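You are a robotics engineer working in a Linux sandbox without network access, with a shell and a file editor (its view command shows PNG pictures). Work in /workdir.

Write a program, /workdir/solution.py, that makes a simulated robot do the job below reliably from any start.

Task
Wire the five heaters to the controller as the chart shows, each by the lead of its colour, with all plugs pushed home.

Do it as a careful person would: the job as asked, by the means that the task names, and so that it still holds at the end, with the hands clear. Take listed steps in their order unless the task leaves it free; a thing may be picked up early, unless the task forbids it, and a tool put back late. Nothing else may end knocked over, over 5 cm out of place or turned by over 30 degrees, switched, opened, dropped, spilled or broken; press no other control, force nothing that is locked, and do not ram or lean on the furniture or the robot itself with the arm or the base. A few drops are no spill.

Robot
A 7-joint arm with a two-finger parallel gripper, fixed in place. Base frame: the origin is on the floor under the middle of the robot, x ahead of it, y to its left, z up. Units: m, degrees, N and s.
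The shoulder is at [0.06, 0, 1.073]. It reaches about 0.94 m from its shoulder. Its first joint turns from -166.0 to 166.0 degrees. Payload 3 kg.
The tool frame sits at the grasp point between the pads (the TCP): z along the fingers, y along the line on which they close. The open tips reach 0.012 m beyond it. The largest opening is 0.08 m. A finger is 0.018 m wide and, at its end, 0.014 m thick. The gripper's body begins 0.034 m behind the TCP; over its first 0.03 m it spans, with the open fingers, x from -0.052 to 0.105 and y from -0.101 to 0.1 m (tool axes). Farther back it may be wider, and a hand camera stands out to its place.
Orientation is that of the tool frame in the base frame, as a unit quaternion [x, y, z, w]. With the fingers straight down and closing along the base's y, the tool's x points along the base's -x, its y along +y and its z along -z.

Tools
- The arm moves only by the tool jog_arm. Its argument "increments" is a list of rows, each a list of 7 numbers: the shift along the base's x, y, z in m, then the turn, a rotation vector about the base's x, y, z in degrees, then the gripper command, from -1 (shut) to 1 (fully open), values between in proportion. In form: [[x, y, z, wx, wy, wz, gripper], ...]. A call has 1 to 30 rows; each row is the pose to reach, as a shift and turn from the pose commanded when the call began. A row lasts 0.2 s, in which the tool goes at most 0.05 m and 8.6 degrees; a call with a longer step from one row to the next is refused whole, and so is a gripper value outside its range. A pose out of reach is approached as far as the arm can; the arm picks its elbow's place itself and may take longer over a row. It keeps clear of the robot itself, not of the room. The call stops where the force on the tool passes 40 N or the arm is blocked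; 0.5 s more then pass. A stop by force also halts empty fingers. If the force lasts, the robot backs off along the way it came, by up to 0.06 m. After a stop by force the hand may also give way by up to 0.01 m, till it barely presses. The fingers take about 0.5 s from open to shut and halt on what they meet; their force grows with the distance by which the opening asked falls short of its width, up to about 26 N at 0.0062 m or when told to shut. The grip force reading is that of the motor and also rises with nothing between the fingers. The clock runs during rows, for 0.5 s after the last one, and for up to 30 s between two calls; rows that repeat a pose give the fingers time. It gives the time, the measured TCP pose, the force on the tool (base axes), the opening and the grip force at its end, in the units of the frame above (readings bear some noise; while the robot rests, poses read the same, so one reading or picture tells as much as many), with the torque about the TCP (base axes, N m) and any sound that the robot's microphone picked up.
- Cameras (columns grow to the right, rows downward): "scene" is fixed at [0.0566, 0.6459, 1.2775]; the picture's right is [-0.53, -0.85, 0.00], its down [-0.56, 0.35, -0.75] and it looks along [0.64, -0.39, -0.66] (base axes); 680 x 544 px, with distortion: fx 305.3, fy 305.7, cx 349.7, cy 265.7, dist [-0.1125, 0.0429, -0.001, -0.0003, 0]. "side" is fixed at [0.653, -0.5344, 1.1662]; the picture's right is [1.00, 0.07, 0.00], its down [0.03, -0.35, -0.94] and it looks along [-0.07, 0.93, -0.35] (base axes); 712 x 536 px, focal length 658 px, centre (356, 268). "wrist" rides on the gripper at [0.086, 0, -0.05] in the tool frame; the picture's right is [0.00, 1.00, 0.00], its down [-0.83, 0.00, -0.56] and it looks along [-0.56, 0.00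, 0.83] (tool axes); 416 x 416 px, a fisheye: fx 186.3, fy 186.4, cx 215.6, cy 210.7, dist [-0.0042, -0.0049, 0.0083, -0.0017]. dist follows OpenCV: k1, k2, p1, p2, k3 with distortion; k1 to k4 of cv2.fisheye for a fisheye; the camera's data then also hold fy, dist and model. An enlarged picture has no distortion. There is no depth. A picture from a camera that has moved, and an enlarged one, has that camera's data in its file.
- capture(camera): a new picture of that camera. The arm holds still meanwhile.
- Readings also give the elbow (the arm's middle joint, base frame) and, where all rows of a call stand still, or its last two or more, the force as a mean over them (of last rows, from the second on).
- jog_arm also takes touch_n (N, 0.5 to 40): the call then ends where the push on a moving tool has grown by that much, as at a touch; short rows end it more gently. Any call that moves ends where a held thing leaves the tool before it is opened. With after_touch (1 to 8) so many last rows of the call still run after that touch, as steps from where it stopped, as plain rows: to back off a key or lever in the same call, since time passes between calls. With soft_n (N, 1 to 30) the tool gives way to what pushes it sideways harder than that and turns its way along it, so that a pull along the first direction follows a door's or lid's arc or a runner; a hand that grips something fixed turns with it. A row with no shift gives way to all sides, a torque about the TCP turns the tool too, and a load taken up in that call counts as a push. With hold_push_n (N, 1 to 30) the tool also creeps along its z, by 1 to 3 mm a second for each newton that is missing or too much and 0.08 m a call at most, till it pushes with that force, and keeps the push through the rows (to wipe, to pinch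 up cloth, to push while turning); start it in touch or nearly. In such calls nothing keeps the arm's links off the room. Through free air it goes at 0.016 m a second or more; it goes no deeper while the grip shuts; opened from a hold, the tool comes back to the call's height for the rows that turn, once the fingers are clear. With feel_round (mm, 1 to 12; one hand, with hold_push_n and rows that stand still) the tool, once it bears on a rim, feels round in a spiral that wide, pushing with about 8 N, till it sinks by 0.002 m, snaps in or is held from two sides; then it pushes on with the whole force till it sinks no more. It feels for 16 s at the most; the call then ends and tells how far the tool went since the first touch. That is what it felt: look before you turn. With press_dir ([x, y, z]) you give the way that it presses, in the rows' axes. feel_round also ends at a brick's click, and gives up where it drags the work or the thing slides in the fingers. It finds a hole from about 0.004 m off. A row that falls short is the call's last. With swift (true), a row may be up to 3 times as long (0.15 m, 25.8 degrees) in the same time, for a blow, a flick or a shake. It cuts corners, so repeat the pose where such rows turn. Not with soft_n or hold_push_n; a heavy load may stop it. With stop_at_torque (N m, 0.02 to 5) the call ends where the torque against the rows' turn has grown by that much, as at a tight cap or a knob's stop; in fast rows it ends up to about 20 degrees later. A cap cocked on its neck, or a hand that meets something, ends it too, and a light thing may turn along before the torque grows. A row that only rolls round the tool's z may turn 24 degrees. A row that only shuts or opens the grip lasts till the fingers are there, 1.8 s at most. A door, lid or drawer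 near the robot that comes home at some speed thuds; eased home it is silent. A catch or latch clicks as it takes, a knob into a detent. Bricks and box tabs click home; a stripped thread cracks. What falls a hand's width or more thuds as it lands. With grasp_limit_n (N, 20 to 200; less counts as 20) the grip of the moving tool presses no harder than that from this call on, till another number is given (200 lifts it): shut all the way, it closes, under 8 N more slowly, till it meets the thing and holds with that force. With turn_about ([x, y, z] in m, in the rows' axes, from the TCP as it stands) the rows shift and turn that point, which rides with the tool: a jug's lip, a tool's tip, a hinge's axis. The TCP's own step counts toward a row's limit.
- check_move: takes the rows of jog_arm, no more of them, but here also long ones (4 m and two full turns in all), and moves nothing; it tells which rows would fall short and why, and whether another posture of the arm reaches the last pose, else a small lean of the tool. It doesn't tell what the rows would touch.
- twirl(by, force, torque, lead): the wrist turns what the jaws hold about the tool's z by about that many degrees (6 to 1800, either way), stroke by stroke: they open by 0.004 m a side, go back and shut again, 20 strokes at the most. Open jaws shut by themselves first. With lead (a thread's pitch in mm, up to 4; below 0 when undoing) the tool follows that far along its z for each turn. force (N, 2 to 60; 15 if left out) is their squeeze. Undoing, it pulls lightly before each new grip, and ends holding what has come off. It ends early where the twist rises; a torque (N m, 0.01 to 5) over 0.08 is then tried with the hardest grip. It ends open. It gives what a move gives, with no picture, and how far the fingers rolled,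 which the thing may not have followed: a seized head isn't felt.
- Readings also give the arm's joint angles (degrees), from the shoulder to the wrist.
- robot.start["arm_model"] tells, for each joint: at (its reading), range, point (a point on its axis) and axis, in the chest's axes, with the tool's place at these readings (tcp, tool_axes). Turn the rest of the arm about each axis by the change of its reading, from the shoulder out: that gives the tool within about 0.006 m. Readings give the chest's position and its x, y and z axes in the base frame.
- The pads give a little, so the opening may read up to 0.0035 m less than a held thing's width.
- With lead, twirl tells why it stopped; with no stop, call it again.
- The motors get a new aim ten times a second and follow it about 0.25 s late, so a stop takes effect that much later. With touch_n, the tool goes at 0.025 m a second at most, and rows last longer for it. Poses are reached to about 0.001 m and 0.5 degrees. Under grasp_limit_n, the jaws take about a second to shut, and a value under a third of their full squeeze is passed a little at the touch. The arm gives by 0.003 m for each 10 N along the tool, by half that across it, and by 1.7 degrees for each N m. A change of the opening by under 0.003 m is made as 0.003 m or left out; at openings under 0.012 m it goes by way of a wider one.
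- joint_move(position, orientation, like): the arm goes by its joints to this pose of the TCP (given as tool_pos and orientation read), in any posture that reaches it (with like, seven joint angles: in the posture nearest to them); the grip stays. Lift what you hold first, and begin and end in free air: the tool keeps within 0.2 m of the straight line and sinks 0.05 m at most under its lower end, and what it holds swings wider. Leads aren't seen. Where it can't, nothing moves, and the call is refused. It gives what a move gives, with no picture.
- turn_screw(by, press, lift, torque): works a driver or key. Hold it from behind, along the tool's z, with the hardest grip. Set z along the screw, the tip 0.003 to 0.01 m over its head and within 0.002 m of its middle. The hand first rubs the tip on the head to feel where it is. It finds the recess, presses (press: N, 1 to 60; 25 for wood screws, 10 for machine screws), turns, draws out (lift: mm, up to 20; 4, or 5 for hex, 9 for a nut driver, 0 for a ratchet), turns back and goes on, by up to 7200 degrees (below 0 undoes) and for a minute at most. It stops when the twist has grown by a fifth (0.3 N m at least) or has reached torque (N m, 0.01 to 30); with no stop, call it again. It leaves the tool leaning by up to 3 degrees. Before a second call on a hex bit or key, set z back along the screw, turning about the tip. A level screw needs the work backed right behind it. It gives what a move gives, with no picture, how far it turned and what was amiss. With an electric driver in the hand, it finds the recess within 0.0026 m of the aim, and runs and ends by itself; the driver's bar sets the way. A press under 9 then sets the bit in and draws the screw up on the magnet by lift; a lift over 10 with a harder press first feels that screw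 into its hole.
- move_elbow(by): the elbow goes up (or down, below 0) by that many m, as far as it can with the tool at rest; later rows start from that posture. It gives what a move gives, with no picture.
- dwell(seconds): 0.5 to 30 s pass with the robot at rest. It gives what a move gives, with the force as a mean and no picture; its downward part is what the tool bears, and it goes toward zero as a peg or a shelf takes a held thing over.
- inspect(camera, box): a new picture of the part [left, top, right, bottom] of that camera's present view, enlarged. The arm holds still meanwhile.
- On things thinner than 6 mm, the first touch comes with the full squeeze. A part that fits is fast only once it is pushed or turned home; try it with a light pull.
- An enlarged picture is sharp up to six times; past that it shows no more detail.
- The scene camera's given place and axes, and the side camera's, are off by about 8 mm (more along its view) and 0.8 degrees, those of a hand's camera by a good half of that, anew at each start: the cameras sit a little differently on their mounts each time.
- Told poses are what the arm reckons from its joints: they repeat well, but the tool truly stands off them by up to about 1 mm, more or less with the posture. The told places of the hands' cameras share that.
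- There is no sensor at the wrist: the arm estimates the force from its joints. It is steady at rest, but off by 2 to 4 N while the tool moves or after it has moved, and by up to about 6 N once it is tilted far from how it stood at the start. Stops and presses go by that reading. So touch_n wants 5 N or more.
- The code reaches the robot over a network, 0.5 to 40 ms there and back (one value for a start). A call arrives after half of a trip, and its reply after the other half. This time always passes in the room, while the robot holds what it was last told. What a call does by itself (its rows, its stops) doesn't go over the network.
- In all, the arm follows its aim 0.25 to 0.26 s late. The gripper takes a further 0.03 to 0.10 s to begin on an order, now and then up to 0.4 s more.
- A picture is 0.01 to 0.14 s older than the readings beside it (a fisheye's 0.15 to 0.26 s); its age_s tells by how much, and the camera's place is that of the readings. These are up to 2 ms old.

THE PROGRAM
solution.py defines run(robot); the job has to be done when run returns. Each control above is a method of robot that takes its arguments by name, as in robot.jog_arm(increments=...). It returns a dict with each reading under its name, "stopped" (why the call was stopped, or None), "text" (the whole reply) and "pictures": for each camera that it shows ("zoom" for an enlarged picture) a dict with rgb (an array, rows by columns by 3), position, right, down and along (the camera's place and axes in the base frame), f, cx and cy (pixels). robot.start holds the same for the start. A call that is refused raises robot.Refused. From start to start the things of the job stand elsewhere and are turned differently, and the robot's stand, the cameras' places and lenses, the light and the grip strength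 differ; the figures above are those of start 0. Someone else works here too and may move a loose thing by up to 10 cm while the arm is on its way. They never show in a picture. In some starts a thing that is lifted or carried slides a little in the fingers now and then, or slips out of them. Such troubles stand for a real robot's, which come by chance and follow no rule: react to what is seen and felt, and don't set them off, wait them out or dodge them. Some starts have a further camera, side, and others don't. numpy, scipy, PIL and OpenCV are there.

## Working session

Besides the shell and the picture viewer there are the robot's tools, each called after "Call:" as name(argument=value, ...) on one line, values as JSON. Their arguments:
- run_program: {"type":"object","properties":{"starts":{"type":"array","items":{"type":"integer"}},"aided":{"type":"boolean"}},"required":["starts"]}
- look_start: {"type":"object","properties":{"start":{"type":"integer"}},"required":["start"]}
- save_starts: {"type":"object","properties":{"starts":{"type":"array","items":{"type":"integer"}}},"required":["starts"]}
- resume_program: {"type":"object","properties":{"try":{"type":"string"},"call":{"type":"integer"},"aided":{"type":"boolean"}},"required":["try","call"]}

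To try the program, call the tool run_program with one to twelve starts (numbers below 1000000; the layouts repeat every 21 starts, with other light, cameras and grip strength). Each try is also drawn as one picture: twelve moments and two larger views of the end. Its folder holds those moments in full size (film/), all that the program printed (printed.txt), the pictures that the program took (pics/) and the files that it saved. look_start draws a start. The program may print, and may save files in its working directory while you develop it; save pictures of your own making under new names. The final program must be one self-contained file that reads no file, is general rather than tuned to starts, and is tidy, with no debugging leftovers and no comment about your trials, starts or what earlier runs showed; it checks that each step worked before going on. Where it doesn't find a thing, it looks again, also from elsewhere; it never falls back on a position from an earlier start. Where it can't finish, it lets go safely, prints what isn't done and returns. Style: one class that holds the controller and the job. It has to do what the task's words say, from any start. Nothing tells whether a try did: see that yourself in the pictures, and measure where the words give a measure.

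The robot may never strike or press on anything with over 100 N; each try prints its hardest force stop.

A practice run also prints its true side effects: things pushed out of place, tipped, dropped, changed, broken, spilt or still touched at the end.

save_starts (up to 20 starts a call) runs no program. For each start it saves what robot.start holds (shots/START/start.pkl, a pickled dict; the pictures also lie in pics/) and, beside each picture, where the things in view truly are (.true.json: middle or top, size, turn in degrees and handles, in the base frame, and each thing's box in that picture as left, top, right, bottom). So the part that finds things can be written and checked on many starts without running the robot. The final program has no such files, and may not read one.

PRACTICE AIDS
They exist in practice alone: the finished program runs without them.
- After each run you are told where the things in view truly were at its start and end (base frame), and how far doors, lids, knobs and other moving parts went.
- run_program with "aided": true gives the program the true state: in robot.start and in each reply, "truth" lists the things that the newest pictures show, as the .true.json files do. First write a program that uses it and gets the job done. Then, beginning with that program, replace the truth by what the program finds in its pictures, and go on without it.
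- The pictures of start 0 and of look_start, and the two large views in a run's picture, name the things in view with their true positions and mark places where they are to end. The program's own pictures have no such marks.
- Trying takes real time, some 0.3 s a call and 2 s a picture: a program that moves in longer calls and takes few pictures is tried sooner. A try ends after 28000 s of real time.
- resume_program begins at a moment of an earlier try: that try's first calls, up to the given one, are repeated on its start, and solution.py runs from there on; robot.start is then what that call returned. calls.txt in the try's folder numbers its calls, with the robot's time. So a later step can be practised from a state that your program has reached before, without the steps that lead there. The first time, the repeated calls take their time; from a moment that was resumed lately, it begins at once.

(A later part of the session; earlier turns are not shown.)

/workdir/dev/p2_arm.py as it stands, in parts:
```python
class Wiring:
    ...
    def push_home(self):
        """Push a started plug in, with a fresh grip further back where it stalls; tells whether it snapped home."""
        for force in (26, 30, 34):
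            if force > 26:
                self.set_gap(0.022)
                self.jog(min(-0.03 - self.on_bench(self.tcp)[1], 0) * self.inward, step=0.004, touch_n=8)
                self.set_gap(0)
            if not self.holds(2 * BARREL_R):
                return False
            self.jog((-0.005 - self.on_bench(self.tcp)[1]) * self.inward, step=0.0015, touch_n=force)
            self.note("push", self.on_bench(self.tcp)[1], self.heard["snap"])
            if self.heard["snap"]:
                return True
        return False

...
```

```bash
cd /workdir && cat dev/p1_head.py dev/p1b_chart.py
```

```text
"""Wire five heaters to a controller with patch leads, as a chart shows."""
import itertools
import re
from collections import Counter
from contextlib import suppress
from functools import partial
from types import SimpleNamespace as Record

import cv2
import numpy as np
from scipy.optimize import least_squares, linear_sum_assignment
from scipy.spatial.transform import Rotation

UP = np.array([0.0, 0.0, 1.0])
COLOURS = ("red", "yellow", "green", "blue", "black")
# Log RGB, less its mean, of the first four of them against the bench top.
TINTS = np.array([[0.59, -0.33, -0.26], [0.33, 0.19, -0.52], [-0.36, 0.33, 0.03], [-0.57, -0.09, 0.66]])
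USUAL_BENCH_HEIGHT = 0.73   # only aims the first look; the height is measured afterwards

# The hand camera's place and axes (right, down, along) in the tool frame.
LENS = np.array([0.086, 0.0, -0.05])
LENS_AXES = np.array([[0.0, 1.0, 0.0], [-0.8266, 0.0, -0.5628], [-0.5628, 0.0, 0.8266]])

# A plug: barrel, metal pin ahead of it, black sleeve behind it. Lengths in m.
BARREL_R, BARREL_L = 0.0075, 0.032
PIN_R, PIN_L = 0.003, 0.030
SLEEVE_R, SLEEVE_L = 0.0045, 0.010
CABLE_R, CABLE_L = 0.002, 0.52
HOLE_R, RING_R = 0.0035, 0.0097
HEATER_SOCKET_HEIGHT, CASE_HEIGHT, HEATER_HEIGHT = 0.030, 0.078, 0.098

FINGER_REACH = 0.012        # of the finger tips beyond the TCP
LEAN = 23                   # of the fingers towards a held plug's pin, so that the hand clears the heaters
CARRY_HEIGHT = 0.078        # of the TCP over the bench


class Trouble(Exception):
    """A step did not work."""


# ---------------------------------------------------------------- geometry

def unit(v):
    v = np.asarray(v, float)
    return v / np.linalg.norm(v, axis=-1, keepdims=True)


def level(v):
    """The horizontal unit vector that v points along."""
    return unit([v[0], v[1], 0.0])


def turned(v, degrees, axis=UP):
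    return Rotation.from_rotvec(np.asarray(axis) * degrees, degrees=True).apply(v)


def angle_between(a, b):
    """The turn about the vertical from a to b, in degrees."""
    return np.degrees(np.arctan2(a[0] * b[1] - a[1] * b[0], a[0] * b[0] + a[1] * b[1]))


def hand_axes(heading, lean):
    """Tool axes with the camera looking along heading and the fingers leaning that way."""
    ahead = level(heading)
    c, s = np.cos(np.radians(lean)), np.sin(np.radians(lean))
    x, z = -c * ahead - s * UP, s * ahead - c * UP
    return np.column_stack([x, np.cross(z, x), z])


def grid(origin, ex, ey, xs, ys):
    """Points of a plane as an array of rows (ys) by columns (xs) by 3."""
    return origin + np.asarray(xs)[None, :, None] * ex + np.asarray(ys)[:, None, None] * ey


def combinations(*values):
    return np.array(list(itertools.product(*values)), float)


def span(half, step):
    n = int(round(half / step))
    return np.arange(-n, n + 1) * step


# ---------------------------------------------------------------- pictures

def as_view(picture):
    return Record(rgb=picture["rgb"], place=np.array(picture["position"], float),
                  axes=np.array([picture[k] for k in ("right", "down", "along")], float),
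                  f=np.array([picture["f"], picture.get("fy", picture["f"])]),
                  centre=np.array([picture["cx"], picture["cy"]]),
                  model=picture.get("model"), dist=picture.get("dist"))


def changed(record, **fields):
    return Record(**{**vars(record), **fields})


def remounted(view, mount):
    """A hand camera's view, with the shift and turn of its mount (camera axes) put right."""
    return changed(view, place=view.place + mount[:3] @ view.axes,
                   axes=Rotation.from_rotvec(mount[3:]).as_matrix() @ view.axes)


def project(view, points):
    local = (np.asarray(points) - view.place) @ view.axes.T
    xy, z = local[..., :2], local[..., 2:]
    if view.model == "fisheye":
        r = np.linalg.norm(xy, axis=-1, keepdims=True) + 1e-12
        t = np.arctan2(r, z)
        xy = xy * t * np.polyval([*view.dist[3::-1], 1.0], np.minimum(t * t, 1.6)) / r
    else:
        xy = xy / np.maximum(z, 1e-3)
        if view.model:
            r2 = np.minimum((xy * xy).sum(-1, keepdims=True), 2.5)
            xy = xy * (1 + view.dist[0] * r2 + view.dist[1] * r2 * r2)
    return xy * view.f + view.centre


def rays(view, pixels):
    """Lines of sight of an enlarged (undistorted) picture."""
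    xy = (np.asarray(pixels, float) - view.centre) / view.f
    return unit(np.concatenate([xy, np.ones_like(xy[..., :1])], -1) @ view.axes)


def on_plane(view, pixels, origin, normal):
    d = rays(view, pixels)
    return view.place + d * (((origin - view.place) @ normal) / (d @ normal))[..., None]


def triangulate(sightings):
    """The point nearest to the lines of sight of (view, pixel) pairs."""
    across = [np.eye(3) - np.outer(rays(v, px), rays(v, px)) for v, px in sightings]
    return np.linalg.solve(sum(across), sum(a @ v.place for a, (v, _) in zip(across, sightings)))


def lookup(image, pixels):
    """Image values at pixels, an array of rows by columns by 2."""
    pixels = np.asarray(pixels, np.float32)
    return cv2.remap(image, pixels[..., 0], pixels[..., 1], cv2.INTER_LINEAR,
                     borderMode=cv2.BORDER_REPLICATE)


def inside(view, pixels):
    size = np.array(view.rgb.shape[1::-1])
    seen = ((pixels >= 0) & (pixels <= size - 1)).all(-1)
    if view.model == "fisheye":
        seen &= np.linalg.norm(pixels - view.centre, axis=-1) < 0.47 * size.min()
    return seen


def rectify(view, points):
    """The picture as it falls on a grid of points, and which of them it covers."""
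    pixels = project(view, points)
    return lookup(view.rgb.astype(np.float32), pixels), inside(view, pixels)


def peaks(score, least, apart):
    """Local maxima of a score map as rows of (column, row, value), the best first."""
    top = cv2.dilate(score, np.ones((2 * apart + 1,) * 2, np.uint8))
    found = []
    for y, x in zip(*np.nonzero((score >= top) & (score > least))):
        if 0 < y < score.shape[0] - 1 and 0 < x < score.shape[1] - 1:
            shift = [0.5 * (a - c) / min(a - 2 * b + c, -1e-9)
                     for a, b, c in (score[y, x - 1:x + 2], score[y - 1:y + 2, x])]
            found.append((x + shift[0], y + shift[1], score[y, x]))
    return np.array(sorted(found, key=lambda p: -p[2])).reshape(-1, 3)


def correlate(image, pattern):
    """Normalised correlation with an odd-sized pattern, at the image's own size."""
    rows, columns = pattern.shape[0] // 2, pattern.shape[1] // 2
    padded = cv2.copyMakeBorder(image, rows, rows, columns, columns, cv2.BORDER_REPLICATE)
    return cv2.matchTemplate(padded, pattern.astype(np.float32), cv2.TM_CCOEFF_NORMED)


# ---------------------------------------------------------------- finding the bench and sockets

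def find_strands(view):
    """Long, thin red, green or blue lines on a light ground: (length, middle, direction)."""
    step = 0.003
    points = grid(USUAL_BENCH_HEIGHT * UP, *np.eye(3)[:2], span(1.1, step), span(1.1, step))
    image, seen = rectify(view, points)
    if not seen.any():
        return []
    ground = cv2.medianBlur(image.astype(np.uint8), 15).astype(np.float32)
    tint = np.log(cv2.GaussianBlur(image, (0, 0), 0.8) + 8) - np.log(ground + 8)
    light = seen & (ground.mean(2) > 0.5 * np.percentile(image.mean(2)[seen], 97))
    strands = []
    for own, others in ((0, [1, 2]), (1, [0]), (2, [0])):
        mask = (light & (tint[..., own] > tint[..., others].max(2) + 0.07)
                & (tint[..., own] > tint.max(2) - 0.01) & (tint[..., others].mean(2) < -0.1))
        count, labels, stats, _ = cv2.connectedComponentsWithStats(
            cv2.dilate(mask.astype(np.uint8), np.ones((3, 3), np.uint8)))
        for k in range(1, count):
            length = np.hypot(*stats[k, 2:4]) * step
            if 0.38 < length < 0.8 and stats[k, 4] * step ** 2 / length < 0.03:
                line = points[labels == k]
                way = np.linalg.svd(line - line.mean(0), full_matrices=False)[2][0]
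                strands.append((length, line.mean(0), way))
    return strands


def socket_pattern(step, ringed):
    """A socket face-on: a dark hole in a light plate, or in a light ring on black."""
    r = np.hypot(*np.meshgrid(*[span(0.012 if ringed else 0.007, step)] * 2))
    light = np.clip((r - HOLE_R) / step + 0.5, 0, 1)
    if ringed:
        light *= np.clip((RING_R - r) / step + 0.5, 0, 1)
    return cv2.GaussianBlur(light.astype(np.float32), (0, 0), 0.0004 / step + 0.3)


def find_socket_row(view, near, inward, ringed):
    """Pixels of five evenly spaced sockets, left to right, on a face about at near."""
    step, right = 0.0008, np.cross(inward, UP)
    points = grid(near, right, UP, span(0.45, step), span(0.13, step))
    image, seen = rectify(view, points)
    grey = image.mean(2)
    rings, holes = (np.max([correlate(grey, socket_pattern(step / scale, kind))
                            for scale in (0.7, 0.85, 1.0, 1.2, 1.45)], 0) for kind in (True, False))
    score = rings if ringed else holes * (cv2.dilate(rings, np.ones((5, 5), np.uint8)) < 0.6)
    spots = peaks((score * seen).astype(np.float32), 0.6, 8)[:40]
    if len(spots) < 5:
        return None
    pixels = project(view, lookup(points.astype(np.float32), spots[None, :, :2])[0])
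    flat = on_plane(view, pixels, near, UP)
    best, best_score = None, 0.0
    for a, b in itertools.permutations(range(len(spots)), 2):
        row = flat[b] - flat[a]
        if 0.13 < row @ right < 0.32 and abs(row @ inward) < 0.45 * (row @ right):
            off = np.linalg.norm(flat[a] + np.linspace(0, 1, 5)[:, None, None] * row - flat, axis=2)
            members = off.argmin(1)
            if off.min(1).max() < 0.005 and spots[members, 2].sum() > best_score:
                best, best_score = pixels[members], spots[members, 2].sum()
    return best


def triangulate_row(sightings):
    """Five level, evenly spaced sockets that two (view, pixels) sightings agree on, or None."""
    for pair in itertools.combinations(sightings, 2):
        if np.linalg.norm(pair[0][0].place - pair[1][0].place) > 0.05:
            row = np.array([triangulate([(view, pixels[k]) for view, pixels in pair]) for k in range(5)])
            steps = np.diff(row, axis=0)
            if (max(np.abs(project(view, row) - pixels).max() for view, pixels in pair) < 3
                    and np.abs(steps - steps.mean(0)).max() < 0.005 and np.ptp(row[:, 2]) < 0.012
                    and 0.04 < np.linalg.norm(steps.mean(0)) < 0.07):
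                return row
    return None


def find_socket(view, near, inward, ringed, within):
    """The pixel of the socket that lies within that distance of near, or None."""
    step = 0.00025
    offsets = span(within + 0.012, step)
    points = grid(near, np.cross(inward, UP), UP, offsets, offsets)
    image, seen = rectify(view, points)
    close = np.linalg.norm(points - near, axis=2) < within + 0.001
    spots = peaks(correlate(image.mean(2), socket_pattern(step, ringed)), 0.72, 8)
    for x, y, _ in spots:
        if (close & seen)[int(y), int(x)]:
            return project(view, near + (x - len(offsets) // 2) * step * np.cross(inward, UP)
                           + (y - len(offsets) // 2) * step * UP)
    return None


def fit_mount(sightings, points):
    """The hand camera's mounting error and the points, from (view, index, pixel) sightings."""
    def residuals(x):
        moved = points + x[6:].reshape(-1, 3)
        misses = [project(remounted(view, x[:6]), moved[k]) - pixel for view, k, pixel in sightings]
        return np.concatenate([*misses, 0.3 * x[:3] / 0.004, 0.3 * x[3:6] / 0.008])

    fit = least_squares(residuals, np.zeros(6 + points.size), x_scale=1e-3, loss="soft_l1", f_scale=0.7)
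    return fit.x[:6], points + fit.x[6:].reshape(-1, 3), np.median(np.abs(fit.fun))



# ---------------------------------------------------------------- reading the chart

def blobs(mask):
    """The connected parts of a mask as arrays of (column, row), the largest first."""
    count, labels = cv2.connectedComponents(mask.astype(np.uint8), connectivity=4)
    return sorted((np.argwhere(labels == k)[:, ::-1] for k in range(1, count)), key=len, reverse=True)


def light_parts(grey):
    return grey > cv2.threshold(np.clip(grey, 0, 255).astype(np.uint8), 0, 255, cv2.THRESH_OTSU)[0]


def hull_mask(shape, pixels, shrink):
    mask = cv2.fillConvexPoly(np.zeros(shape, np.uint8), cv2.convexHull(pixels.astype(np.int32)), 1)
    return cv2.erode(mask, np.ones((2 * shrink + 1,) * 2, np.uint8), borderValue=0) > 0


def lettering(grey, last_sign=False):
    """The print on the light field of a picture, cut out with a narrow margin."""
    light = light_parts(grey)
    field = hull_mask(grey.shape, blobs(light)[0], 2)
    signs = blobs(field & ~light)
    signs = [s for s in signs if np.ptp(s[:, 1]) > 0.4 * np.ptp(signs[0][:, 1])]
    if not signs:
        raise Trouble("no print was found")
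    ink = max(signs, key=lambda s: s[:, 0].max()) if last_sign else np.concatenate(signs)
    (left, top), (right, bottom) = np.maximum(ink.min(0) - 3, 0), ink.max(0) + 4
    return grey[top:bottom, left:right]


def likeness(word, label):
    """How well a cut-out word matches the print that fills a label."""
    room = np.array(label.shape[::-1])
    scores = []
    for stretch, fill in combinations(np.geomspace(0.8, 1.25, 7), np.geomspace(0.62, 1.0, 20)):
        size = np.array(word.shape[::-1]) * [stretch, 1]
        size = (size * fill / (size / room).max()).astype(int)
        pattern = cv2.GaussianBlur(cv2.resize(word, size.tolist(), interpolation=cv2.INTER_AREA), (0, 0), 1.0)
        scores.append(cv2.matchTemplate(label, pattern, cv2.TM_CCOEFF_NORMED).max())
    return max(scores)


def pair_up(words, labels):
    """For each word of the chart, the index of the label that reads the same."""
    scores = np.array([[likeness(word, label) for label in labels] for word in words])
    orders = np.array(list(itertools.permutations(range(len(labels)))))
    fits = scores[np.arange(len(words)), orders]
    second, best = fits.sum(1).argsort()[-2:]
    if fits[best].min() < 0.6 or fits[best].sum() - fits[second].sum() < 0.12:
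        raise Trouble("the chart and the labels could not be matched")
    return orders[best]


def chart_rows(view):
    """The chart's rows as (colour, zone lettering, heater lettering)."""
    image = cv2.resize(view.rgb[::-1, ::-1], None, fx=2, fy=2, interpolation=cv2.INTER_CUBIC).astype(np.float32)
    white = np.percentile(image.reshape(-1, 3), 93, axis=0)
    light = (image / white).min(2) > 0.62
    for board in blobs(light)[:4]:
        width = np.ptp(board[:, 0])
        bars = [b for b in blobs(hull_mask(light.shape, board, 4) & ~light)
                if 0.25 * width < np.ptp(b[:, 0]) < 0.6 * width and np.ptp(b[:, 1]) < 0.3 * np.ptp(b[:, 0])]
        if len(bars) == len(COLOURS):
            break
    else:
        raise Trouble("the chart was not found")
    bars.sort(key=lambda b: b[:, 1].mean())
    ends = [[b[np.abs(b[:, 0] - edge) < 0.08 * np.ptp(b[:, 0])] for edge in (b[:, 0].min(), b[:, 0].max())]
            for b in bars]
    paints = [np.median(image[e[:, 1], e[:, 0]], axis=0) / white for e in map(np.concatenate, ends)]
    colours = linear_sum_assignment(-colour_shares(np.array(paints)))[1]
    regular = np.array([(x, 80 * k + 46) for k in range(len(bars)) for x in (300, 660)], np.float32)
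    warp = cv2.findHomography(np.array([e.mean(0) for pair in ends for e in pair]), regular)[0]
    sheet = cv2.warpPerspective(image.mean(2), warp, (960, 80 * len(bars)), borderMode=cv2.BORDER_REPLICATE)
    return [(COLOURS[c], lettering(row[:, 140:278], True), lettering(row[:, 682:]))
            for c, row in zip(colours, np.split(sheet, len(bars)))]


def label_above(view, socket, right, numbered):
    step = 0.0004
    points = grid(socket, right, UP, span(0.011 if numbered else 0.023, step), 0.0212 - span(0.0106, step))
    return cv2.GaussianBlur(rectify(view, points)[0].mean(2), (0, 0), 0.7)
```

```bash
cd /workdir && cat dev/p1c_plugs.py dev/debug.py dev/build.sh dev/brief.sh
```

```text
# ---------------------------------------------------------------- finding plugs

def colour_shares(ratios, least=(0.6, 0.8, 0.4, 0.65)):
    """How far (0 to 1) each of COLOURS fits, for RGB values given as ratios to the bench top's."""
    logs = np.log(np.asarray(ratios, np.float32) + 0.04)
    bright = logs.mean(-1, keepdims=True)
    along = (logs - bright) @ unit(TINTS).T.astype(np.float32)
    across = np.sqrt(np.maximum(((logs - bright) ** 2).sum(-1, keepdims=True) - along ** 2, 0))
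    hues = np.clip(2.2 * (along - 0.8 * across) / np.linalg.norm(TINTS, axis=1) - least, 0, 1)
    hues[..., 1:2] *= np.clip((bright + 1.0) / 0.4, 0, 1)
    dark = np.clip((2.5 * np.minimum(along[..., 3:], 0.15) - bright - 0.65) / 0.3, 0, 1)
    return np.concatenate([hues, dark * (1 - hues.max(-1, keepdims=True))], -1).astype(np.float32)


def by_colour(shares):
    return {colour: shares[..., k].copy() for k, colour in enumerate(COLOURS)}


def with_shares(view, ground):
    """The view with its colour maps, allowing for the hand's shade on the bench."""
    ratios = cv2.GaussianBlur(view.rgb.astype(np.float32), (0, 0), 0.6) / ground.astype(np.float32)
    ratios /= np.clip(np.percentile(ratios.min(2), 70), 0.5, 1)
    shares = colour_shares(ratios, least=0.3)   # a sheen pales the barrels
    return changed(view, ratios=ratios, shares=by_colour(shares))


# A plug from above, in mm from the barrel's middle towards the pin: where, what, how much it counts.
PLUG_PATTERN = ((combinations(range(-14, 15, 4), (-6, -3, 0, 3, 6)), "own", 1.0),
                (combinations(range(-14, 15, 7), (-13, -11, 11, 13)), "own", -0.6),
                (combinations((20, 23), (-6, -3, 3, 6)), "own", -0.4),
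                (combinations((-23, -21), (-8, -6, 6, 8)), "own", -0.3),
                (combinations(range(24, 42, 4), (-1, 1)), "own", -0.2),
                (combinations((-24, -22, -20), (-2, 0, 2)), "black", 0.25),
                (combinations((19, 21, 23), (-2, 0, 2)), "black", -0.15),
                (combinations(range(-40, -29, 3), (0,)), "own", 0.25))


def match_plug(own, black, spot):
    """The best fit of a plug near a spot of two maps with 1 mm pixels: (score, place, angle)."""
    angles = np.radians(np.arange(0, 360, 5))
    turns = np.array([[np.cos(angles), np.sin(angles)], [-np.sin(angles), np.cos(angles)]]).transpose(2, 0, 1)
    middles = spot + combinations(range(-10, 11, 2), (-1.5, 0, 1.5)) @ turns
    score = 0
    for points, kind, weight in PLUG_PATTERN:
        pixels = middles[:, :, None] + (points @ turns)[:, None]
        values = lookup(own if kind == "own" else black, pixels.reshape(len(angles), -1, 2))
        score = score + weight * values.reshape(pixels.shape[:3]).mean(2)
    k, m = np.unravel_index(score.argmax(), score.shape)
    return score[k, m], middles[k, m], angles[k]


def find_plugs(points, maps, colour):
    """Plugs of a colour, the clearest first, in colour maps that lie on a grid with 1 mm steps."""
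    ex, ey = unit(points[0, 1] - points[0, 0]), unit(points[1, 0] - points[0, 0])
    spots = peaks(cv2.GaussianBlur(maps[colour], (0, 0), 5), 0.45, 6)[:12]
    found = []
    for score, (x, y), angle in sorted((match_plug(maps[colour], maps["black"], s[:2]) for s in spots),
                                       key=lambda match: -match[0]):
        centre = points[0, 0] + 0.001 * (x * ex + y * ey)
        if score > 0.8 and all(np.linalg.norm(centre - plug.centre) > 0.02 for plug in found):
            found.append(Record(colour=colour, centre=centre, axis=np.cos(angle) * ex + np.sin(angle) * ey))
    return found


def cable_maps(points, ratios, plugs):
    """Colour maps of the cables alone: without the plugs, and without shadows taken for black."""
    shares = colour_shares(ratios, least=(0.35, 0.5, 0.25, 0.4))
    shares[..., -1] *= cv2.dilate(shares[..., :-1].max(2), np.ones((7, 7), np.uint8)) < 0.4
    for plug in plugs:
        x, y, _ = ((points - plug.centre) @ frame_about(plug.axis).T).transpose(2, 0, 1)
        hidden = (np.abs(y) < BARREL_R + 0.004) & (x > -BARREL_L / 2 - SLEEVE_L - 0.004) & (x < BARREL_L / 2 + PIN_L + 0.004)
        shares[hidden, COLOURS.index(plug.colour)] = shares[hidden, -1] = 0
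    _, labels, boxes, _ = cv2.connectedComponentsWithStats((shares[..., -1] > 0.15).astype(np.uint8))
    shares[..., -1] *= (np.hypot(boxes[:, 2], boxes[:, 3]) > 45)[labels]
    return shares


def find_cable(points, share):
    """Places along a cable in a colour map, each with the way that it runs there."""
    ridge = cv2.GaussianBlur(share, (0, 0), 1.5)
    found = []
    for y, x in sorted(np.argwhere(ridge > 0.4), key=lambda p: -ridge[p[0], p[1]]):
        if ridge[y, x] > 0:
            window = np.s_[max(y - 9, 0):y + 10, max(x - 9, 0):x + 10]
            near = points[window][share[window] > 0.4]
            ridge[window] = 0
            if len(near) > 30:
                _, spread, ways = np.linalg.svd(near - near.mean(0), full_matrices=False)
                if spread[0] > 2 * spread[1]:
                    found.append((near.mean(0), ways[0]))
    return found


def frame_about(axis):
    """Rows: the axis, the level direction to its left, and the one above it."""
    left = unit(np.cross(UP, axis))
    return np.array([axis, left, np.cross(axis, left)])


def outline(view, centre, axis):
    """Points all along a barrel's outline (in its own frame), their pixels and outward normals."""
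    turn = np.linspace(0, 2 * np.pi, 48, endpoint=False)
    half, radius = BARREL_L / 2 - 0.0001, BARREL_R - 0.0001     # as they show in pictures
    rims = np.array([(x, radius * np.cos(a), radius * np.sin(a)) for x in (-half, half) for a in turn])
    pixels = project(view, centre + rims @ frame_about(axis))
    hull = cv2.convexHull(pixels.astype(np.float32), returnPoints=False).ravel()
    hull = np.append(hull, hull[0])
    steps = np.diff(pixels[hull], axis=0)
    way = np.append(0, np.cumsum(np.linalg.norm(steps, axis=1)))
    at = np.linspace(0, way[-1], 90, endpoint=False)
    points, spots = (np.column_stack([np.interp(at, way, c) for c in table[hull].T]) for table in (rims, pixels))
    normals = unit(steps[np.searchsorted(way, at, "right") - 1])[:, ::-1] * [1, -1]
    return points, spots, normals * np.sign(((spots - spots.mean(0)) * normals).sum(1))[:, None]


def find_edges(view, colour, spots, normals, reach, width):
    """Along each normal, the offset in pixels at which that colour ends, and how clear an edge it is."""
    step = width / 2
    offsets = span(reach + 3 * step, step)
    pixels = spots[:, None] + offsets[None, :, None] * normals[:, None]
    share, ratios = lookup(view.shares[colour], pixels), np.sqrt(lookup(view.ratios, pixels))
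    change = np.linalg.norm(ratios[:, 4:-2] - ratios[:, 2:-4], axis=2)
    strength = change * np.clip(share[:, :-6] - share[:, 6:], 0, 1)
    best = (strength * (1 - 0.4 * (offsets[3:-3] / reach) ** 2)).argmax(1)
    near = np.abs(np.arange(change.shape[1]) - best[:, None]) <= 2
    weights = near * change ** 3 + 1e-12
    return weights @ offsets[3:-3] / weights.sum(1), np.clip(strength.max(1) / 0.1 - 0.3, 0, 1)


def fit_barrel(views, colour, centre, axis, slack):
    """Fit a barrel's outline to the pictures. slack: how far it may be along, aside and above the
    guess (m) and turned to the side and up (radians). Gives centre, axis and each picture's support."""
    frame, slack = frame_about(axis), np.array(slack)

    def pose(x):
        return centre + x[:3] @ frame, unit(np.append(1, x[3:]) @ frame)

    def misses(x, edges):
        middle, way = pose(x)
        return [((project(view, middle + points @ frame_about(way)) - found) * normals).sum(1) / width
                for view, points, found, normals, _, width in edges]

    def residuals(x, edges):
        return np.concatenate([m * e[4] for m, e in zip(misses(x, edges), edges)] + [x / slack])

    x = np.zeros(5)
    for reach in (0.006, 0.004, 0.0025, 0.0015, 0.001):
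        edges = []
        for view in views:
            scale = view.f[0] / np.linalg.norm(centre - view.place)
            width = max(1.2, 0.0003 * scale)
            points, spots, normals = outline(view, *pose(x))
            offsets, clear = find_edges(view, colour, spots, normals, max(reach * scale, 2 * width), width)
            edges.append((view, points, spots + offsets[:, None] * normals, normals, clear * inside(view, spots), width))
        x = least_squares(residuals, x, args=(edges,), x_scale=slack, loss="cauchy", f_scale=reach / 0.0015).x
    return *pose(x), [np.mean(e[4] * (np.abs(m) < 1.5)) for m, e in zip(misses(x, edges), edges)]


def other_end(end):
    return end[0], 1 - end[1]


def root_of(plug):
    """Where the cable leaves a plug."""
    return plug.centre - (BARREL_L / 2 + SLEEVE_L) * plug.axis


def sleeve_shows(view, centre, axis):
    """Whether the black sleeve is where it should be, so that the pin is at the other end."""
    points = centre + combinations((-0.024, -0.022, -0.02), (-0.0015, 0, 0.0015), (0.002,)) @ frame_about(axis)
    return lookup(view.shares["black"], project(view, points)[None]).mean() > 0.5


# ---------------------------------------------------------------- room for the hand

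def hand_points(width, gap):
    """The underside of the hand (tool frame) while its fingers go from a gap to a width."""
    tips = np.linspace(width / 2 + 0.001, gap / 2 + 0.014, 5)
    return np.concatenate([combinations(span(0.009, 0.0045), [*tips, *-tips], [FINGER_REACH]),
                           combinations((-0.009, 0.009), (-gap / 2 - 0.021, gap / 2 + 0.021), [-0.006]),
                           combinations((-0.018, 0.018), span(0.102, 0.017), [-0.035]),
                           combinations((-0.031, 0.031), span(0.102, 0.034), [-0.062]),
                           combinations([-0.053], span(0.03, 0.03), [-0.045]),
                           combinations((0.085, 0.1), span(0.018, 0.009), [-0.049])])


def top_of(plug, points):
    """How high a plug stands at each of the points, with a margin round it."""
    ahead = level(plug.axis)
    x, y = (points - plug.centre) @ ahead, (points - plug.centre) @ np.cross(UP, ahead)
    beyond = np.abs(x) - BARREL_L / 2 - 0.002
    radius = np.select([beyond < 0, (x > 0) & (beyond < PIN_L), beyond < SLEEVE_L], [BARREL_R, PIN_R, SLEEVE_R], -1)
    return np.where(np.abs(y) < radius + 0.002, plug.centre[2] + x * plug.axis[2] + radius, 0)

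import pickle, time, traceback
np.set_printoptions(precision=4, suppress=True, linewidth=200)
_print=print
_LOG=open('log.txt','w')
def print(*a): _print(*a,file=_LOG,flush=True)
class Spy:
    def __init__(s, robot):
        s.r=robot; s.start=robot.start; s.Refused=robot.Refused; s.n=0; s.log=[]; s.last=robot.start; s.tag=''; s.truth=None; s.verbose=True
    def __getattr__(s, name):
        def call(**kw):
            r=getattr(s.r,name)(**kw); s.n+=1
            if r.get('truth'): s.truth=r['truth']
            if 'tool_pos' in r: s.last=r
            for c,p in r.get('pictures',{}).items():
                p=dict(p); p['rgb']=cv2.imencode('.png',p['rgb'])[1]
                s.log.append(dict(n=s.n,tag=s.tag,pic=p,truth=r.get('truth'),box=kw.get('box'),**{k:s.last[k] for k in ('tool_pos','orientation','finger_gap','joint angles','clock')}))
            if name=='jog_arm' and s.verbose:
                o={k:v for k,v in kw.items() if k not in('increments','press_dir')}
                j=s.job; b=(lambda p:j.on_bench(p)) if j.origin is not None else (lambda p:p)
                d=b(np.array(kw['increments'][-1][:3]))-b(np.zeros(3)); F=b(np.array(r['contact_force']))-b(np.zeros(3))
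                print(f"   #{s.n} t{r['clock']} d{(d*1000).round(1).tolist()} w{np.round(kw['increments'][-1][3:6]).astype(int).tolist()} {o or ''} p{(b(np.array(r['tool_pos']))*1000).round(1).tolist()} F{F.round().astype(int).tolist()} g{r['finger_gap']} q{np.round(r['joint angles']).astype(int).tolist()}", [l[:150] for l in r['text'].split('\n')[12:] if not l.startswith(('chest','joints allow','truth','elbow'))] or '')
            return r
        return call
class Dev(Wiring):
    def __init__(s,spy):
        super().__init__(spy); spy.job=s; s.notes=[]; s.tiles=[]; s.maps=[]; s.events=[]; s.states={}
    def pl(s,p): return f"{p.colour}{getattr(p,'end',(0,''))[1]} {(s.on_bench(p.centre)*1000).round().astype(int).tolist()} {angle_between(s.inward,p.axis):.0f}"
    def tile(s,im,txt):
        cv2.putText(im,txt,(2,12),0,0.42,(255,0,255),1); s.tiles.append(im)
    def note(s,kind,*a):
        n=s.robot.n
        if kind in('close','held','home'):
            col,views,c,ax,sup=a[:5]
            extra=f"tool {((c-s.tcp)@s.axes*1000).round(1)} pitch {np.degrees(np.arctan2(-(ax@s.axes)[0],(ax@s.axes)[2])):.1f} yaw {np.degrees((ax@s.axes)[1]):.1f}" if kind=='held' else f"at {(s.on_bench(c)*1000).round(1)} yaw {angle_between(s.inward,ax):.1f} pitch {np.degrees(ax[2]):.1f}"
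            print(kind,n,col,extra,'sup',np.round(sup,2),'sleeve',sleeve_shows(views[0],c,ax),*[round(x*1000,1) for x in a[5:]])
            s.tile(draw_fit(views[0],col,c,ax,1.6,200),f"{n} {kind} {sup[0]:.2f}")
            s.notes.append((kind,n,col,c,ax,sup))
        elif kind=='socket':
            view,so,px,lean=a
            print(kind,n,None if px is None else ((s.on_bench(on_plane(view,px,so,s.inward))-s.on_bench(so))*1000).round(1),'lean',round(lean,1))
            im=cv2.convertScaleAbs(view.rgb[...,::-1].copy(),alpha=1.4)
            if px is not None: cv2.circle(im,tuple(np.round(px).astype(int)),4,(255,0,255),-1)
            s.tile(cv2.rotate(cv2.resize(im,(200,200),interpolation=cv2.INTER_AREA),cv2.ROTATE_180),f"{n} socket")
        elif kind=='shift':
            print(kind,n,s.pl(a[0]),a[1].kind,round(a[1].cost,2),'->',s.pl(a[2])); s.events.append(f"{n}:{a[1].kind[:1].upper()}-{a[0].colour[:3]}{a[0].end[1]}")
        elif kind=='grip': print(kind,n,s.pl(a[0]),'gap',a[1].gap,'cost',round(a[1].cost,2),'up',round((a[1].tcp-a[0].centre)[2]*1000,1))
        elif kind in('touch','felt'): print(kind,n,round(a[0]*1000,1),(s.on_bench(s.tcp)*1000).round(1))
        elif kind=='push': print(kind,n,round(a[0]*1000,1),a[1])
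        else: print(kind,n,*a)
    def look_over_bench(s):
        s.states[s.robot.n]=pickle.dumps({k:(vars(v) if k=='edges' and v else [vars(x) for x in v] if k=='attempts' else v) for k,v in vars(s).items() if k in('mount','origin','right','inward','rows','ground','edges','sockets','seated','attempts','tried','reach')})
        print('=== look from call',s.robot.n,'seated',len(s.seated)); v=s.robot.verbose
        super().look_over_bench()
        sc=s.scene; print('plugs',' | '.join(s.pl(p) for p in sc.plugs))
        st=np.array(sorted(sc.views)); near=np.abs(s.on_bench(sc.points[0])[:,:1]-st).argmin(1)
        im=np.concatenate([rectify(sc.views[x],sc.points[:,near==k])[0] for k,x in enumerate(st)],1)
        im=cv2.convertScaleAbs(im[...,::-1],alpha=190/s.ground.max())
        xy=lambda P:tuple(((s.on_bench(P)-s.on_bench(sc.points[0,0]))[:2]*1000).astype(int))
        for p in sc.plugs: cv2.line(im,xy(p.centre+.02*p.axis),xy(p.centre+.06*p.axis),(255,0,255),1)
        im=im[::-1].copy(); cv2.putText(im,str(s.robot.n),(4,24),0,0.9,(255,0,255),2); s.maps.append(im)
    def choose(s):
        k,a=super().choose(); print('choose',k.action,*k.end,k.kind,'cost',round(a.args[1].cost,2),'next',s.next_ends()); return k,a
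    def free_hand(s):
        s.events.append(f"{s.robot.n}:{sys.exc_info()[1]}"[:45].replace('the ','')); super().free_hand()
import sys
def sheet(ims,cols,name,k=1):
    if not ims: return
    H,W=ims[0].shape[:2]; o=np.zeros((-(-len(ims)//cols)*H,cols*W,3),np.uint8)
    for i,m in enumerate(ims): o[i//cols*H:i//cols*H+H,i%cols*W:i%cols*W+W]=m
    cv2.imwrite(name,cv2.resize(o,None,fx=k,fy=k,interpolation=cv2.INTER_AREA),[cv2.IMWRITE_JPEG_QUALITY,88])
def run(robot):
    spy=Spy(robot); t=time.time()
    if 'STATE' in globals():
        r=robot.dwell(seconds=0.5); r['pictures']=robot.capture(camera='wrist')['pictures']; spy.start=spy.last=r
    job=Dev(spy)
    try:
        if 'STATE' in globals():
            vars(job).update(pickle.loads(STATE)); job.edges=job.edges and Record(**job.edges); job.attempts=[Record(**x) for x in job.attempts if isinstance(x,dict)]; job.grip=r['finger_gap']/.04-1; job.survey=lambda:None
        job.run()
    except Exception: _print(traceback.format_exc()[-300:])
    _print('real',round(time.time()-t),'cpu',round(time.process_time()),'seated',len(job.seated),job.events)
    sheet(job.tiles,8,'tiles.jpg'); sheet(job.maps,2,'maps.jpg',0.75)
    pickle.dump(dict(log=spy.log,states=job.states,notes=job.notes,state={k:v for k,v in vars(job).items() if k in('mount','origin','right','inward','rows','ground','sockets')}),open('log.pkl','wb'))
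#!/bin/bash
# build.sh [run call]: development build, optionally carrying the state of an earlier try at a call
cd /workdir
cat dev/p1_head.py dev/p1b_chart.py dev/p1c_plugs.py dev/p2_arm.py dev/fitshow.py dev/debug.py > solution.py
if [ -n "$1" ]; then python -c "
import pickle
print('STATE=',repr(pickle.load(open('runs/$1/log.pkl','rb'))['states'][$2]))" >> solution.py; fi
python -m pyflakes solution.py 2>/dev/null | head; python -c "compile(open('solution.py').read(),'s','exec')"
#!/bin/bash
grep -v '^   #' /workdir/runs/$1/log.txt | grep -E '===|choose|Trying|shift|close' | sed -E -e 's/ next .*//' -e "s/[(),']//g" -e 's/choose |shift_plug |cost | sleeve True|Trying again: |the //g' -e 's/close [0-9]+ [a-z]+ at//' -e 's/shift [0-9]+ [a-z]+[01] .* -> [a-z]+[01]/->/' -e 's/ +/ /g' -e 's/\.[0-9]( |\])/\1/g' | cut -c1-90 | awk '/===/{printf "\n%s ", $5; next}{printf "| %s ", $0}' | grep -vE "${2:-^$}" | cut -c1-200
```

```bash
cd /workdir && sed -i 's/step=0.0015, touch_n=force)/step=0.0015, touch_n=force, soft_n=3)/' dev/p2_arm.py && grep -n "soft_n" dev/p2_arm.py && dev/build.sh && tail -3 solution.py | cut -c1-100
```

```text
553:            self.jog((-0.005 - self.on_bench(self.tcp)[1]) * self.inward, step=0.0015, touch_n=force, soft_n=3)
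    _print('real',round(time.time()-t),'cpu',round(time.process_time()),'seated',len(job.seated),job
    sheet(job.tiles,8,'tiles.jpg'); sheet(job.maps,2,'maps.jpg',0.75)
    pickle.dump(dict(log=spy.log,states=job.states,notes=job.notes,state={k:v for k,v in vars(job).i
```

Call:
run_program(starts=[1,2,3,4,6,7])

```text
start 1: the program ran to its end; ended at 715 s after 405 calls; force stops 0; side effects: none; picture: runs/024_start1/film.png
truly, at the start (base frame, m): red lead middle [0.4, 0.295, 0.733]; red plug middle [0.188, 0.499, 0.737], turned -134.0 degrees; red plug middle [0.615, 0.094, 0.737], turned 45.0 degrees; yellow lead middle [0.529, 0.284, 0.733]; yellow plug middle [0.323, 0.494, 0.737], turned -137.0 degrees; yellow plug middle [0.735, 0.075, 0.737], turned 99.0 degrees; blue lead middle [0.45, 0.191, 0.733]; blue plug middle [0.256, 0.412, 0.737], turned 43.0 degrees; blue plug middle [0.644, -0.03, 0.737], turned 44.0 degrees; green lead middle [0.599, 0.302, 0.733]; green plug middle [0.382, 0.5, 0.737], turned 48.0 degrees; green plug middle [0.813, 0.101, 0.737], turned -133.0 degrees; black lead middle [0.475, 0.23, 0.733]; black plug middle [0.279, 0.447, 0.737], turned -138.0 degrees; black plug middle [0.675, 0.016, 0.737], turned 48.0 degrees
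truly, at the end (base frame, m): red lead middle [0.451, 0.32, 0.743]; red plug middle [0.407, 0.542, 0.766], turned -45.0 degrees; red plug middle [0.671, 0.278, 0.76], turned 136.0 degrees; yellow lead middle [0.495, 0.28, 0.74]; yellow plug middle [0.443, 0.506, 0.766], turned -44.0 degrees; yellow plug middle [0.712, 0.237, 0.76], turned -45.0 degrees; blue lead middle [0.449, 0.285, 0.743]; blue plug middle [0.478, 0.471, 0.766], turned -44.0 degrees; blue plug middle [0.63, 0.319, 0.76], turned -47.0 degrees; green lead middle [0.622, 0.258, 0.74]; green plug middle [0.513, 0.436, 0.766], turned -45.0 degrees; green plug middle [0.794, 0.155, 0.76], turned -46.0 degrees; black lead middle [0.537, 0.22, 0.742]; black plug middle [0.549, 0.4, 0.766], turned 132.0 degrees; black plug middle [0.753, 0.196, 0.76], turned -45.0 degrees
real 1109 cpu 46 seated 10 ['134:L-gre0', '178:L-yel1', '275:L-yel0', '326:red plug sits askew in fingers']

start 2: the program ran to its end; ended at 8 s after 3 calls; force stops 0; side effects: none; picture: runs/024_start2/film.png
truly, at the start (base frame, m): red lead middle [0.387, 0.34, 0.733]; red plug middle [0.161, 0.528, 0.737], turned -130.0 degrees; red plug middle [0.615, 0.155, 0.737], turned 51.0 degrees; yellow lead middle [0.49, 0.456, 0.733]; yellow plug middle [0.279, 0.66, 0.737], turned -138.0 degrees; yellow plug middle [0.709, 0.263, 0.737], turned 39.0 degrees; blue lead middle [0.524, 0.21, 0.733]; blue plug middle [0.347, 0.441, 0.737], turned 25.0 degrees; blue plug middle [0.734, 0.006, 0.737], turned -133.0 degrees; green lead middle [0.564, 0.376, 0.733]; green plug middle [0.342, 0.567, 0.737], turned 47.0 degrees; green plug middle [0.782, 0.179, 0.737], turned -132.0 degrees; black lead middle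 [0.528, 0.351, 0.733]; black plug middle [0.309, 0.547, 0.737], turned -132.0 degrees; black plug middle [0.75, 0.158, 0.737], turned 50.0 degrees; scrap tray middle [0.035, 0.682, 0.745], turned -45.0 degrees
truly, at the end (base frame, m): red lead middle [0.387, 0.34, 0.733]; red plug middle [0.161, 0.528, 0.737], turned -130.0 degrees; red plug middle [0.615, 0.155, 0.737], turned 51.0 degrees; yellow lead middle [0.49, 0.456, 0.733]; yellow plug middle [0.279, 0.66, 0.737], turned -138.0 degrees; yellow plug middle [0.709, 0.263, 0.737], turned 39.0 degrees; blue lead middle [0.524, 0.21, 0.733]; blue plug middle [0.347, 0.441, 0.737], turned 25.0 degrees; blue plug middle [0.734, 0.006, 0.737], turned -133.0 degrees; green lead middle [0.564, 0.376, 0.733]; green plug middle [0.342, 0.567, 0.737], turned 47.0 degrees; green plug middle [0.782, 0.179, 0.737], turned -132.0 degrees; black lead middle [0.528, 0.351, 0.733]; black plug middle [0.309, 0.547, 0.737], turned -132.0 degrees; black plug middle [0.75, 0.158, 0.737], turned 50.0 degrees; brass thumb nut middle [-0.071, 0.745, 0.799], turned -45.0 degrees

    self.move(0.5 * heading + max(self.tcp[2], 1.05) * UP, hand_axes(heading, 0), rest=2)
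    ~~~~~~~~~^^^^^^^^^^^^^^^^^^^^^^^^^^^^^^^^^^^^^^^^^^^^^^^^^^^^^^^^^^^^^^^^^^^^^^^^^^^^
  File "solution.py", line 623, in move
    raise Trouble("the arm fell short")
<run_path>.Trouble: the arm fell short

real 5 cpu 1 seated 0 []

start 3: the program ran to its end; ended at 702 s after 404 calls; force stops 0; side effects: none; picture: runs/024_start3/film.png
truly, at the start (base frame, m): red lead middle [0.464, 0.341, 0.733]; red plug middle [0.253, 0.546, 0.737], turned -134.0 degrees; red plug middle [0.677, 0.138, 0.737], turned 47.0 degrees; yellow lead middle [0.583, 0.372, 0.733]; yellow plug middle [0.376, 0.581, 0.737], turned -136.0 degrees; yellow plug middle [0.79, 0.163, 0.737], turned 59.0 degrees; blue lead middle [0.505, 0.257, 0.733]; blue plug middle [0.293, 0.461, 0.737], turned 47.0 degrees; blue plug middle [0.718, 0.054, 0.737], turned 49.0 degrees; green lead middle [0.602, 0.446, 0.733]; green plug middle [0.391, 0.651, 0.737], turned 46.0 degrees; green plug middle [0.811, 0.24, 0.737], turned -135.0 degrees; black lead middle [0.633, 0.283, 0.733]; black plug middle [0.411, 0.476, 0.737], turned -131.0 degrees; black plug middle [0.856, 0.092, 0.737], turned 50.0 degrees
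truly, at the end (base frame, m): red lead middle [0.521, 0.391, 0.743]; red plug middle [0.478, 0.612, 0.766], turned -36.0 degrees; red plug middle [0.742, 0.349, 0.76], turned 136.0 degrees; yellow lead middle [0.57, 0.356, 0.741]; yellow plug middle [0.513, 0.577, 0.766], turned -45.0 degrees; yellow plug middle [0.783, 0.307, 0.76], turned -45.0 degrees; blue lead middle [0.519, 0.356, 0.743]; blue plug middle [0.549, 0.542, 0.766], turned -43.0 degrees; blue plug middle [0.701, 0.39, 0.76], turned -50.0 degrees; green lead middle [0.633, 0.295, 0.744]; green plug middle [0.584, 0.506, 0.766], turned -44.0 degrees; green plug middle [0.865, 0.225, 0.76], turned -44.0 degrees; black lead middle [0.621, 0.289, 0.741]; black plug middle [0.619, 0.471, 0.766], turned 133.0 degrees; black plug middle [0.824, 0.267, 0.76], turned -46.0 degrees
real 1051 cpu 52 seated 10 ['129:L-gre0', '173:L-blu0', '218:L-yel1', '262:L-yel0', '332:L-gre1']

start 4: the program ran to its end; ended at 3782 s after 2190 calls; force stops 0; side effects: none; picture: runs/024_start4/film.png
truly, at the start (base frame, m): red lead middle [0.4, 0.311, 0.733]; red plug middle [0.195, 0.521, 0.737], turned -136.0 degrees; red plug middle [0.608, 0.103, 0.737], turned 45.0 degrees; yellow lead middle [0.516, 0.335, 0.733]; yellow plug middle [0.347, 0.569, 0.737], turned 38.0 degrees; yellow plug middle [0.684, 0.101, 0.737], turned -129.0 degrees; blue lead middle [0.487, 0.145, 0.733]; blue plug middle [0.273, 0.346, 0.737], turned 48.0 degrees; blue plug middle [0.701, -0.057, 0.737], turned 49.0 degrees; green lead middle [0.491, 0.377, 0.733]; green plug middle [0.261, 0.559, 0.737], turned -129.0 degrees; green plug middle [0.715, 0.19, 0.737], turned 45.0 degrees; black lead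 middle [0.563, 0.235, 0.733]; black plug middle [0.34, 0.426, 0.737], turned -129.0 degrees; black plug middle [0.801, 0.066, 0.737], turned 52.0 degrees
truly, at the end (base frame, m): red lead middle [0.41, 0.308, 0.738]; red plug middle [0.219, 0.488, 0.738], turned 6.0 degrees; red plug middle [0.671, 0.277, 0.76], turned 137.0 degrees; yellow lead middle [0.485, 0.295, 0.74]; yellow plug middle [0.443, 0.506, 0.766], turned -44.0 degrees; yellow plug middle [0.712, 0.237, 0.76], turned -45.0 degrees; blue lead middle [0.449, 0.285, 0.746]; blue plug middle [0.478, 0.471, 0.766], turned -43.0 degrees; blue plug middle [0.63, 0.319, 0.76], turned 136.0 degrees; green lead middle [0.579, 0.241, 0.747]; green plug middle [0.513, 0.435, 0.766], turned 134.0 degrees; green plug middle [0.794, 0.155, 0.76], turned 135.0 degrees; black lead middle [0.544, 0.24, 0.742]; black plug middle [0.549, 0.4, 0.766], turned 134.0 degrees; black plug middle [0.753, 0.196, 0.76], turned -45.0 degrees; scrap tray middle [0.035, 0.611, 0.745], turned -45.0 degrees
ck (most recent call last):
  File "solution.py", line 1366, in run
    job.run()
    ~~~~~~~^^
  File "solution.py", line 1278, in run
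    self.wire()
    ~~~~~~~~~^^
  File "solution.py", line 1274, in wire
    raise Trouble("too many attempts failed")
<run_path>.Trouble: too many attempts failed

real 4595 cpu 140 seated 9 ['206:L-yel0', '295:red plug did not go home', '310:L-gre1', '314:lead was caught or lost on way', '328:B-red0', '382:red plug did not go home', '397:L-gre1', '401:fingers did not take hold', '413:B-red0', '476:red plug did not go home', '527:red plug did not go home', '542:B-red0', '596:red plug did not go home', '611:B-red0', '627:C-gre1', '675:L-bla1', '719:L-red0', '786:C-red0', '840:red plug did not go home', '891:red plug did not go home', '936:B-red0', '1007:arm fell short', '1051:C-gre1', '1055:lead was caught or lost on way', '1098:C-red0', '1152:red plug did not go home', '1167:B-red0', '1223:red plug did not go home', '1239:C-gre1', '1245:lead was caught or lost on way', '1289:B-red0', '1352:red plug did not go home', '1371:B-red0', '1373:something is under fingers', '1385:C-gre1', '1389:lead was caught or lost on way', '1444:red plug did not go home', '1490:B-red0', '1508:L-gre1', '1512:fingers did not take hold', '1521:C-gre1', '1527:lead was caught or lost on way', '1541:L-gre1', '1545:fingers did not take hold', '1556:L-red0', '1572:C-gre1', '1604:L-gre1', '1638:L-gre1', '1663:green plug sits askew in fingers', '1703:L-red0', '1753:C-red0', '1799:C-red0', '1853:red plug did not go home', '1904:red plug did not go home', '1955:red plug did not go home', '1970:B-red0', '2024:red plug did not go home', '2069:B-red0', '2131:C-red0', '2185:red plug did not go home']

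start 6: the program ran to its end; ended at 747 s after 422 calls; force stops 0; side effects: none; picture: runs/024_start6/film.png
truly, at the start (base frame, m): red lead middle [0.522, 0.175, 0.733]; red plug middle [0.313, 0.382, 0.737], turned -131.0 degrees; red plug middle [0.733, -0.029, 0.737], turned 46.0 degrees; yellow lead middle [0.467, 0.247, 0.733]; yellow plug middle [0.225, 0.413, 0.737], turned -129.0 degrees; yellow plug middle [0.71, 0.081, 0.737], turned -128.0 degrees; blue lead middle [0.571, 0.077, 0.733]; blue plug middle [0.358, 0.28, 0.737], turned 48.0 degrees; blue plug middle [0.784, -0.126, 0.737], turned 49.0 degrees; green lead middle [0.584, 0.293, 0.733]; green plug middle [0.365, 0.489, 0.737], turned 48.0 degrees; green plug middle [0.801, 0.095, 0.737], turned -133.0 degrees; black lead middle [0.629, 0.177, 0.733]; black plug middle [0.397, 0.356, 0.737], turned -128.0 degrees; black plug middle [0.864, 0.0, 0.737], turned 53.0 degrees; scrap tray middle [0.106, 0.54, 0.745], turned -45.0 degrees
truly, at the end (base frame, m): red lead middle [0.527, 0.245, 0.743]; red plug middle [0.478, 0.471, 0.766], turned -45.0 degrees; red plug middle [0.742, 0.207, 0.76], turned 140.0 degrees; yellow lead middle [0.557, 0.218, 0.744]; yellow plug middle [0.513, 0.435, 0.766], turned -45.0 degrees; yellow plug middle [0.783, 0.166, 0.76], turned -46.0 degrees; blue lead middle [0.519, 0.216, 0.744]; blue plug middle [0.549, 0.4, 0.766], turned -44.0 degrees; blue plug middle [0.701, 0.248, 0.76], turned 146.0 degrees; green lead middle [0.633, 0.152, 0.744]; green plug middle [0.584, 0.365, 0.766], turned -44.0 degrees; green plug middle [0.865, 0.084, 0.76], turned -44.0 degrees; black lead middle [0.62, 0.151, 0.742]; black plug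 middle [0.619, 0.33, 0.766], turned 134.0 degrees; black plug middle [0.824, 0.125, 0.76], turned -44.0 degrees
real 1127 cpu 53 seated 10 ['128:L-gre0', '224:L-yel0', '294:L-gre1', '312:L-bla1', '329:there is no grip on black plug', '339:there is no grip on black plug', '350:L-bla1']

start 7: the program ran to its end; ended at 671 s after 395 calls; force stops 0; side effects: none; picture: runs/024_start7/film.png
truly, at the start (base frame, m): red lead middle [0.458, 0.347, 0.733]; red plug middle [0.256, 0.56, 0.737], turned -137.0 degrees; red plug middle [0.682, 0.162, 0.737], turned 61.0 degrees; yellow lead middle [0.557, 0.427, 0.733]; yellow plug middle [0.353, 0.638, 0.737], turned -137.0 degrees; yellow plug middle [0.774, 0.229, 0.737], turned 58.0 degrees; blue lead middle [0.456, 0.291, 0.733]; blue plug middle [0.253, 0.5, 0.737], turned -129.0 degrees; blue plug middle [0.659, 0.079, 0.737], turned 44.0 degrees; green lead middle [0.619, 0.323, 0.733]; green plug middle [0.398, 0.517, 0.737], turned 49.0 degrees; green plug middle [0.838, 0.126, 0.737], turned -132.0 degrees; black lead middle [0.536, 0.237, 0.733]; black plug middle [0.31, 0.423, 0.738], turned -113.0 degrees; black plug middle [0.756, 0.044, 0.737], turned 50.0 degrees
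truly, at the end (base frame, m): red lead middle [0.487, 0.356, 0.743]; red plug middle [0.443, 0.577, 0.766], turned 137.0 degrees; red plug middle [0.706, 0.313, 0.76], turned 136.0 degrees; yellow lead middle [0.536, 0.323, 0.74]; yellow plug middle [0.478, 0.542, 0.766], turned -45.0 degrees; yellow plug middle [0.747, 0.272, 0.76], turned -44.0 degrees; blue lead middle [0.484, 0.32, 0.744]; blue plug middle [0.513, 0.506, 0.766], turned 134.0 degrees; blue plug middle [0.665, 0.354, 0.76], turned 136.0 degrees; green lead middle [0.603, 0.252, 0.741]; green plug middle [0.549, 0.471, 0.766], turned -45.0 degrees; green plug middle [0.829, 0.19, 0.76], turned -43.0 degrees; black lead middle [0.579, 0.24, 0.743]; black plug middle [0.584, 0.436, 0.766], turned -33.0 degrees; black plug middle [0.788, 0.231, 0.76], turned -45.0 degrees
real 1007 cpu 45 seated 10 ['128:L-gre0', '198:L-yel1', '279:L-yel0', '349:L-gre1']
```

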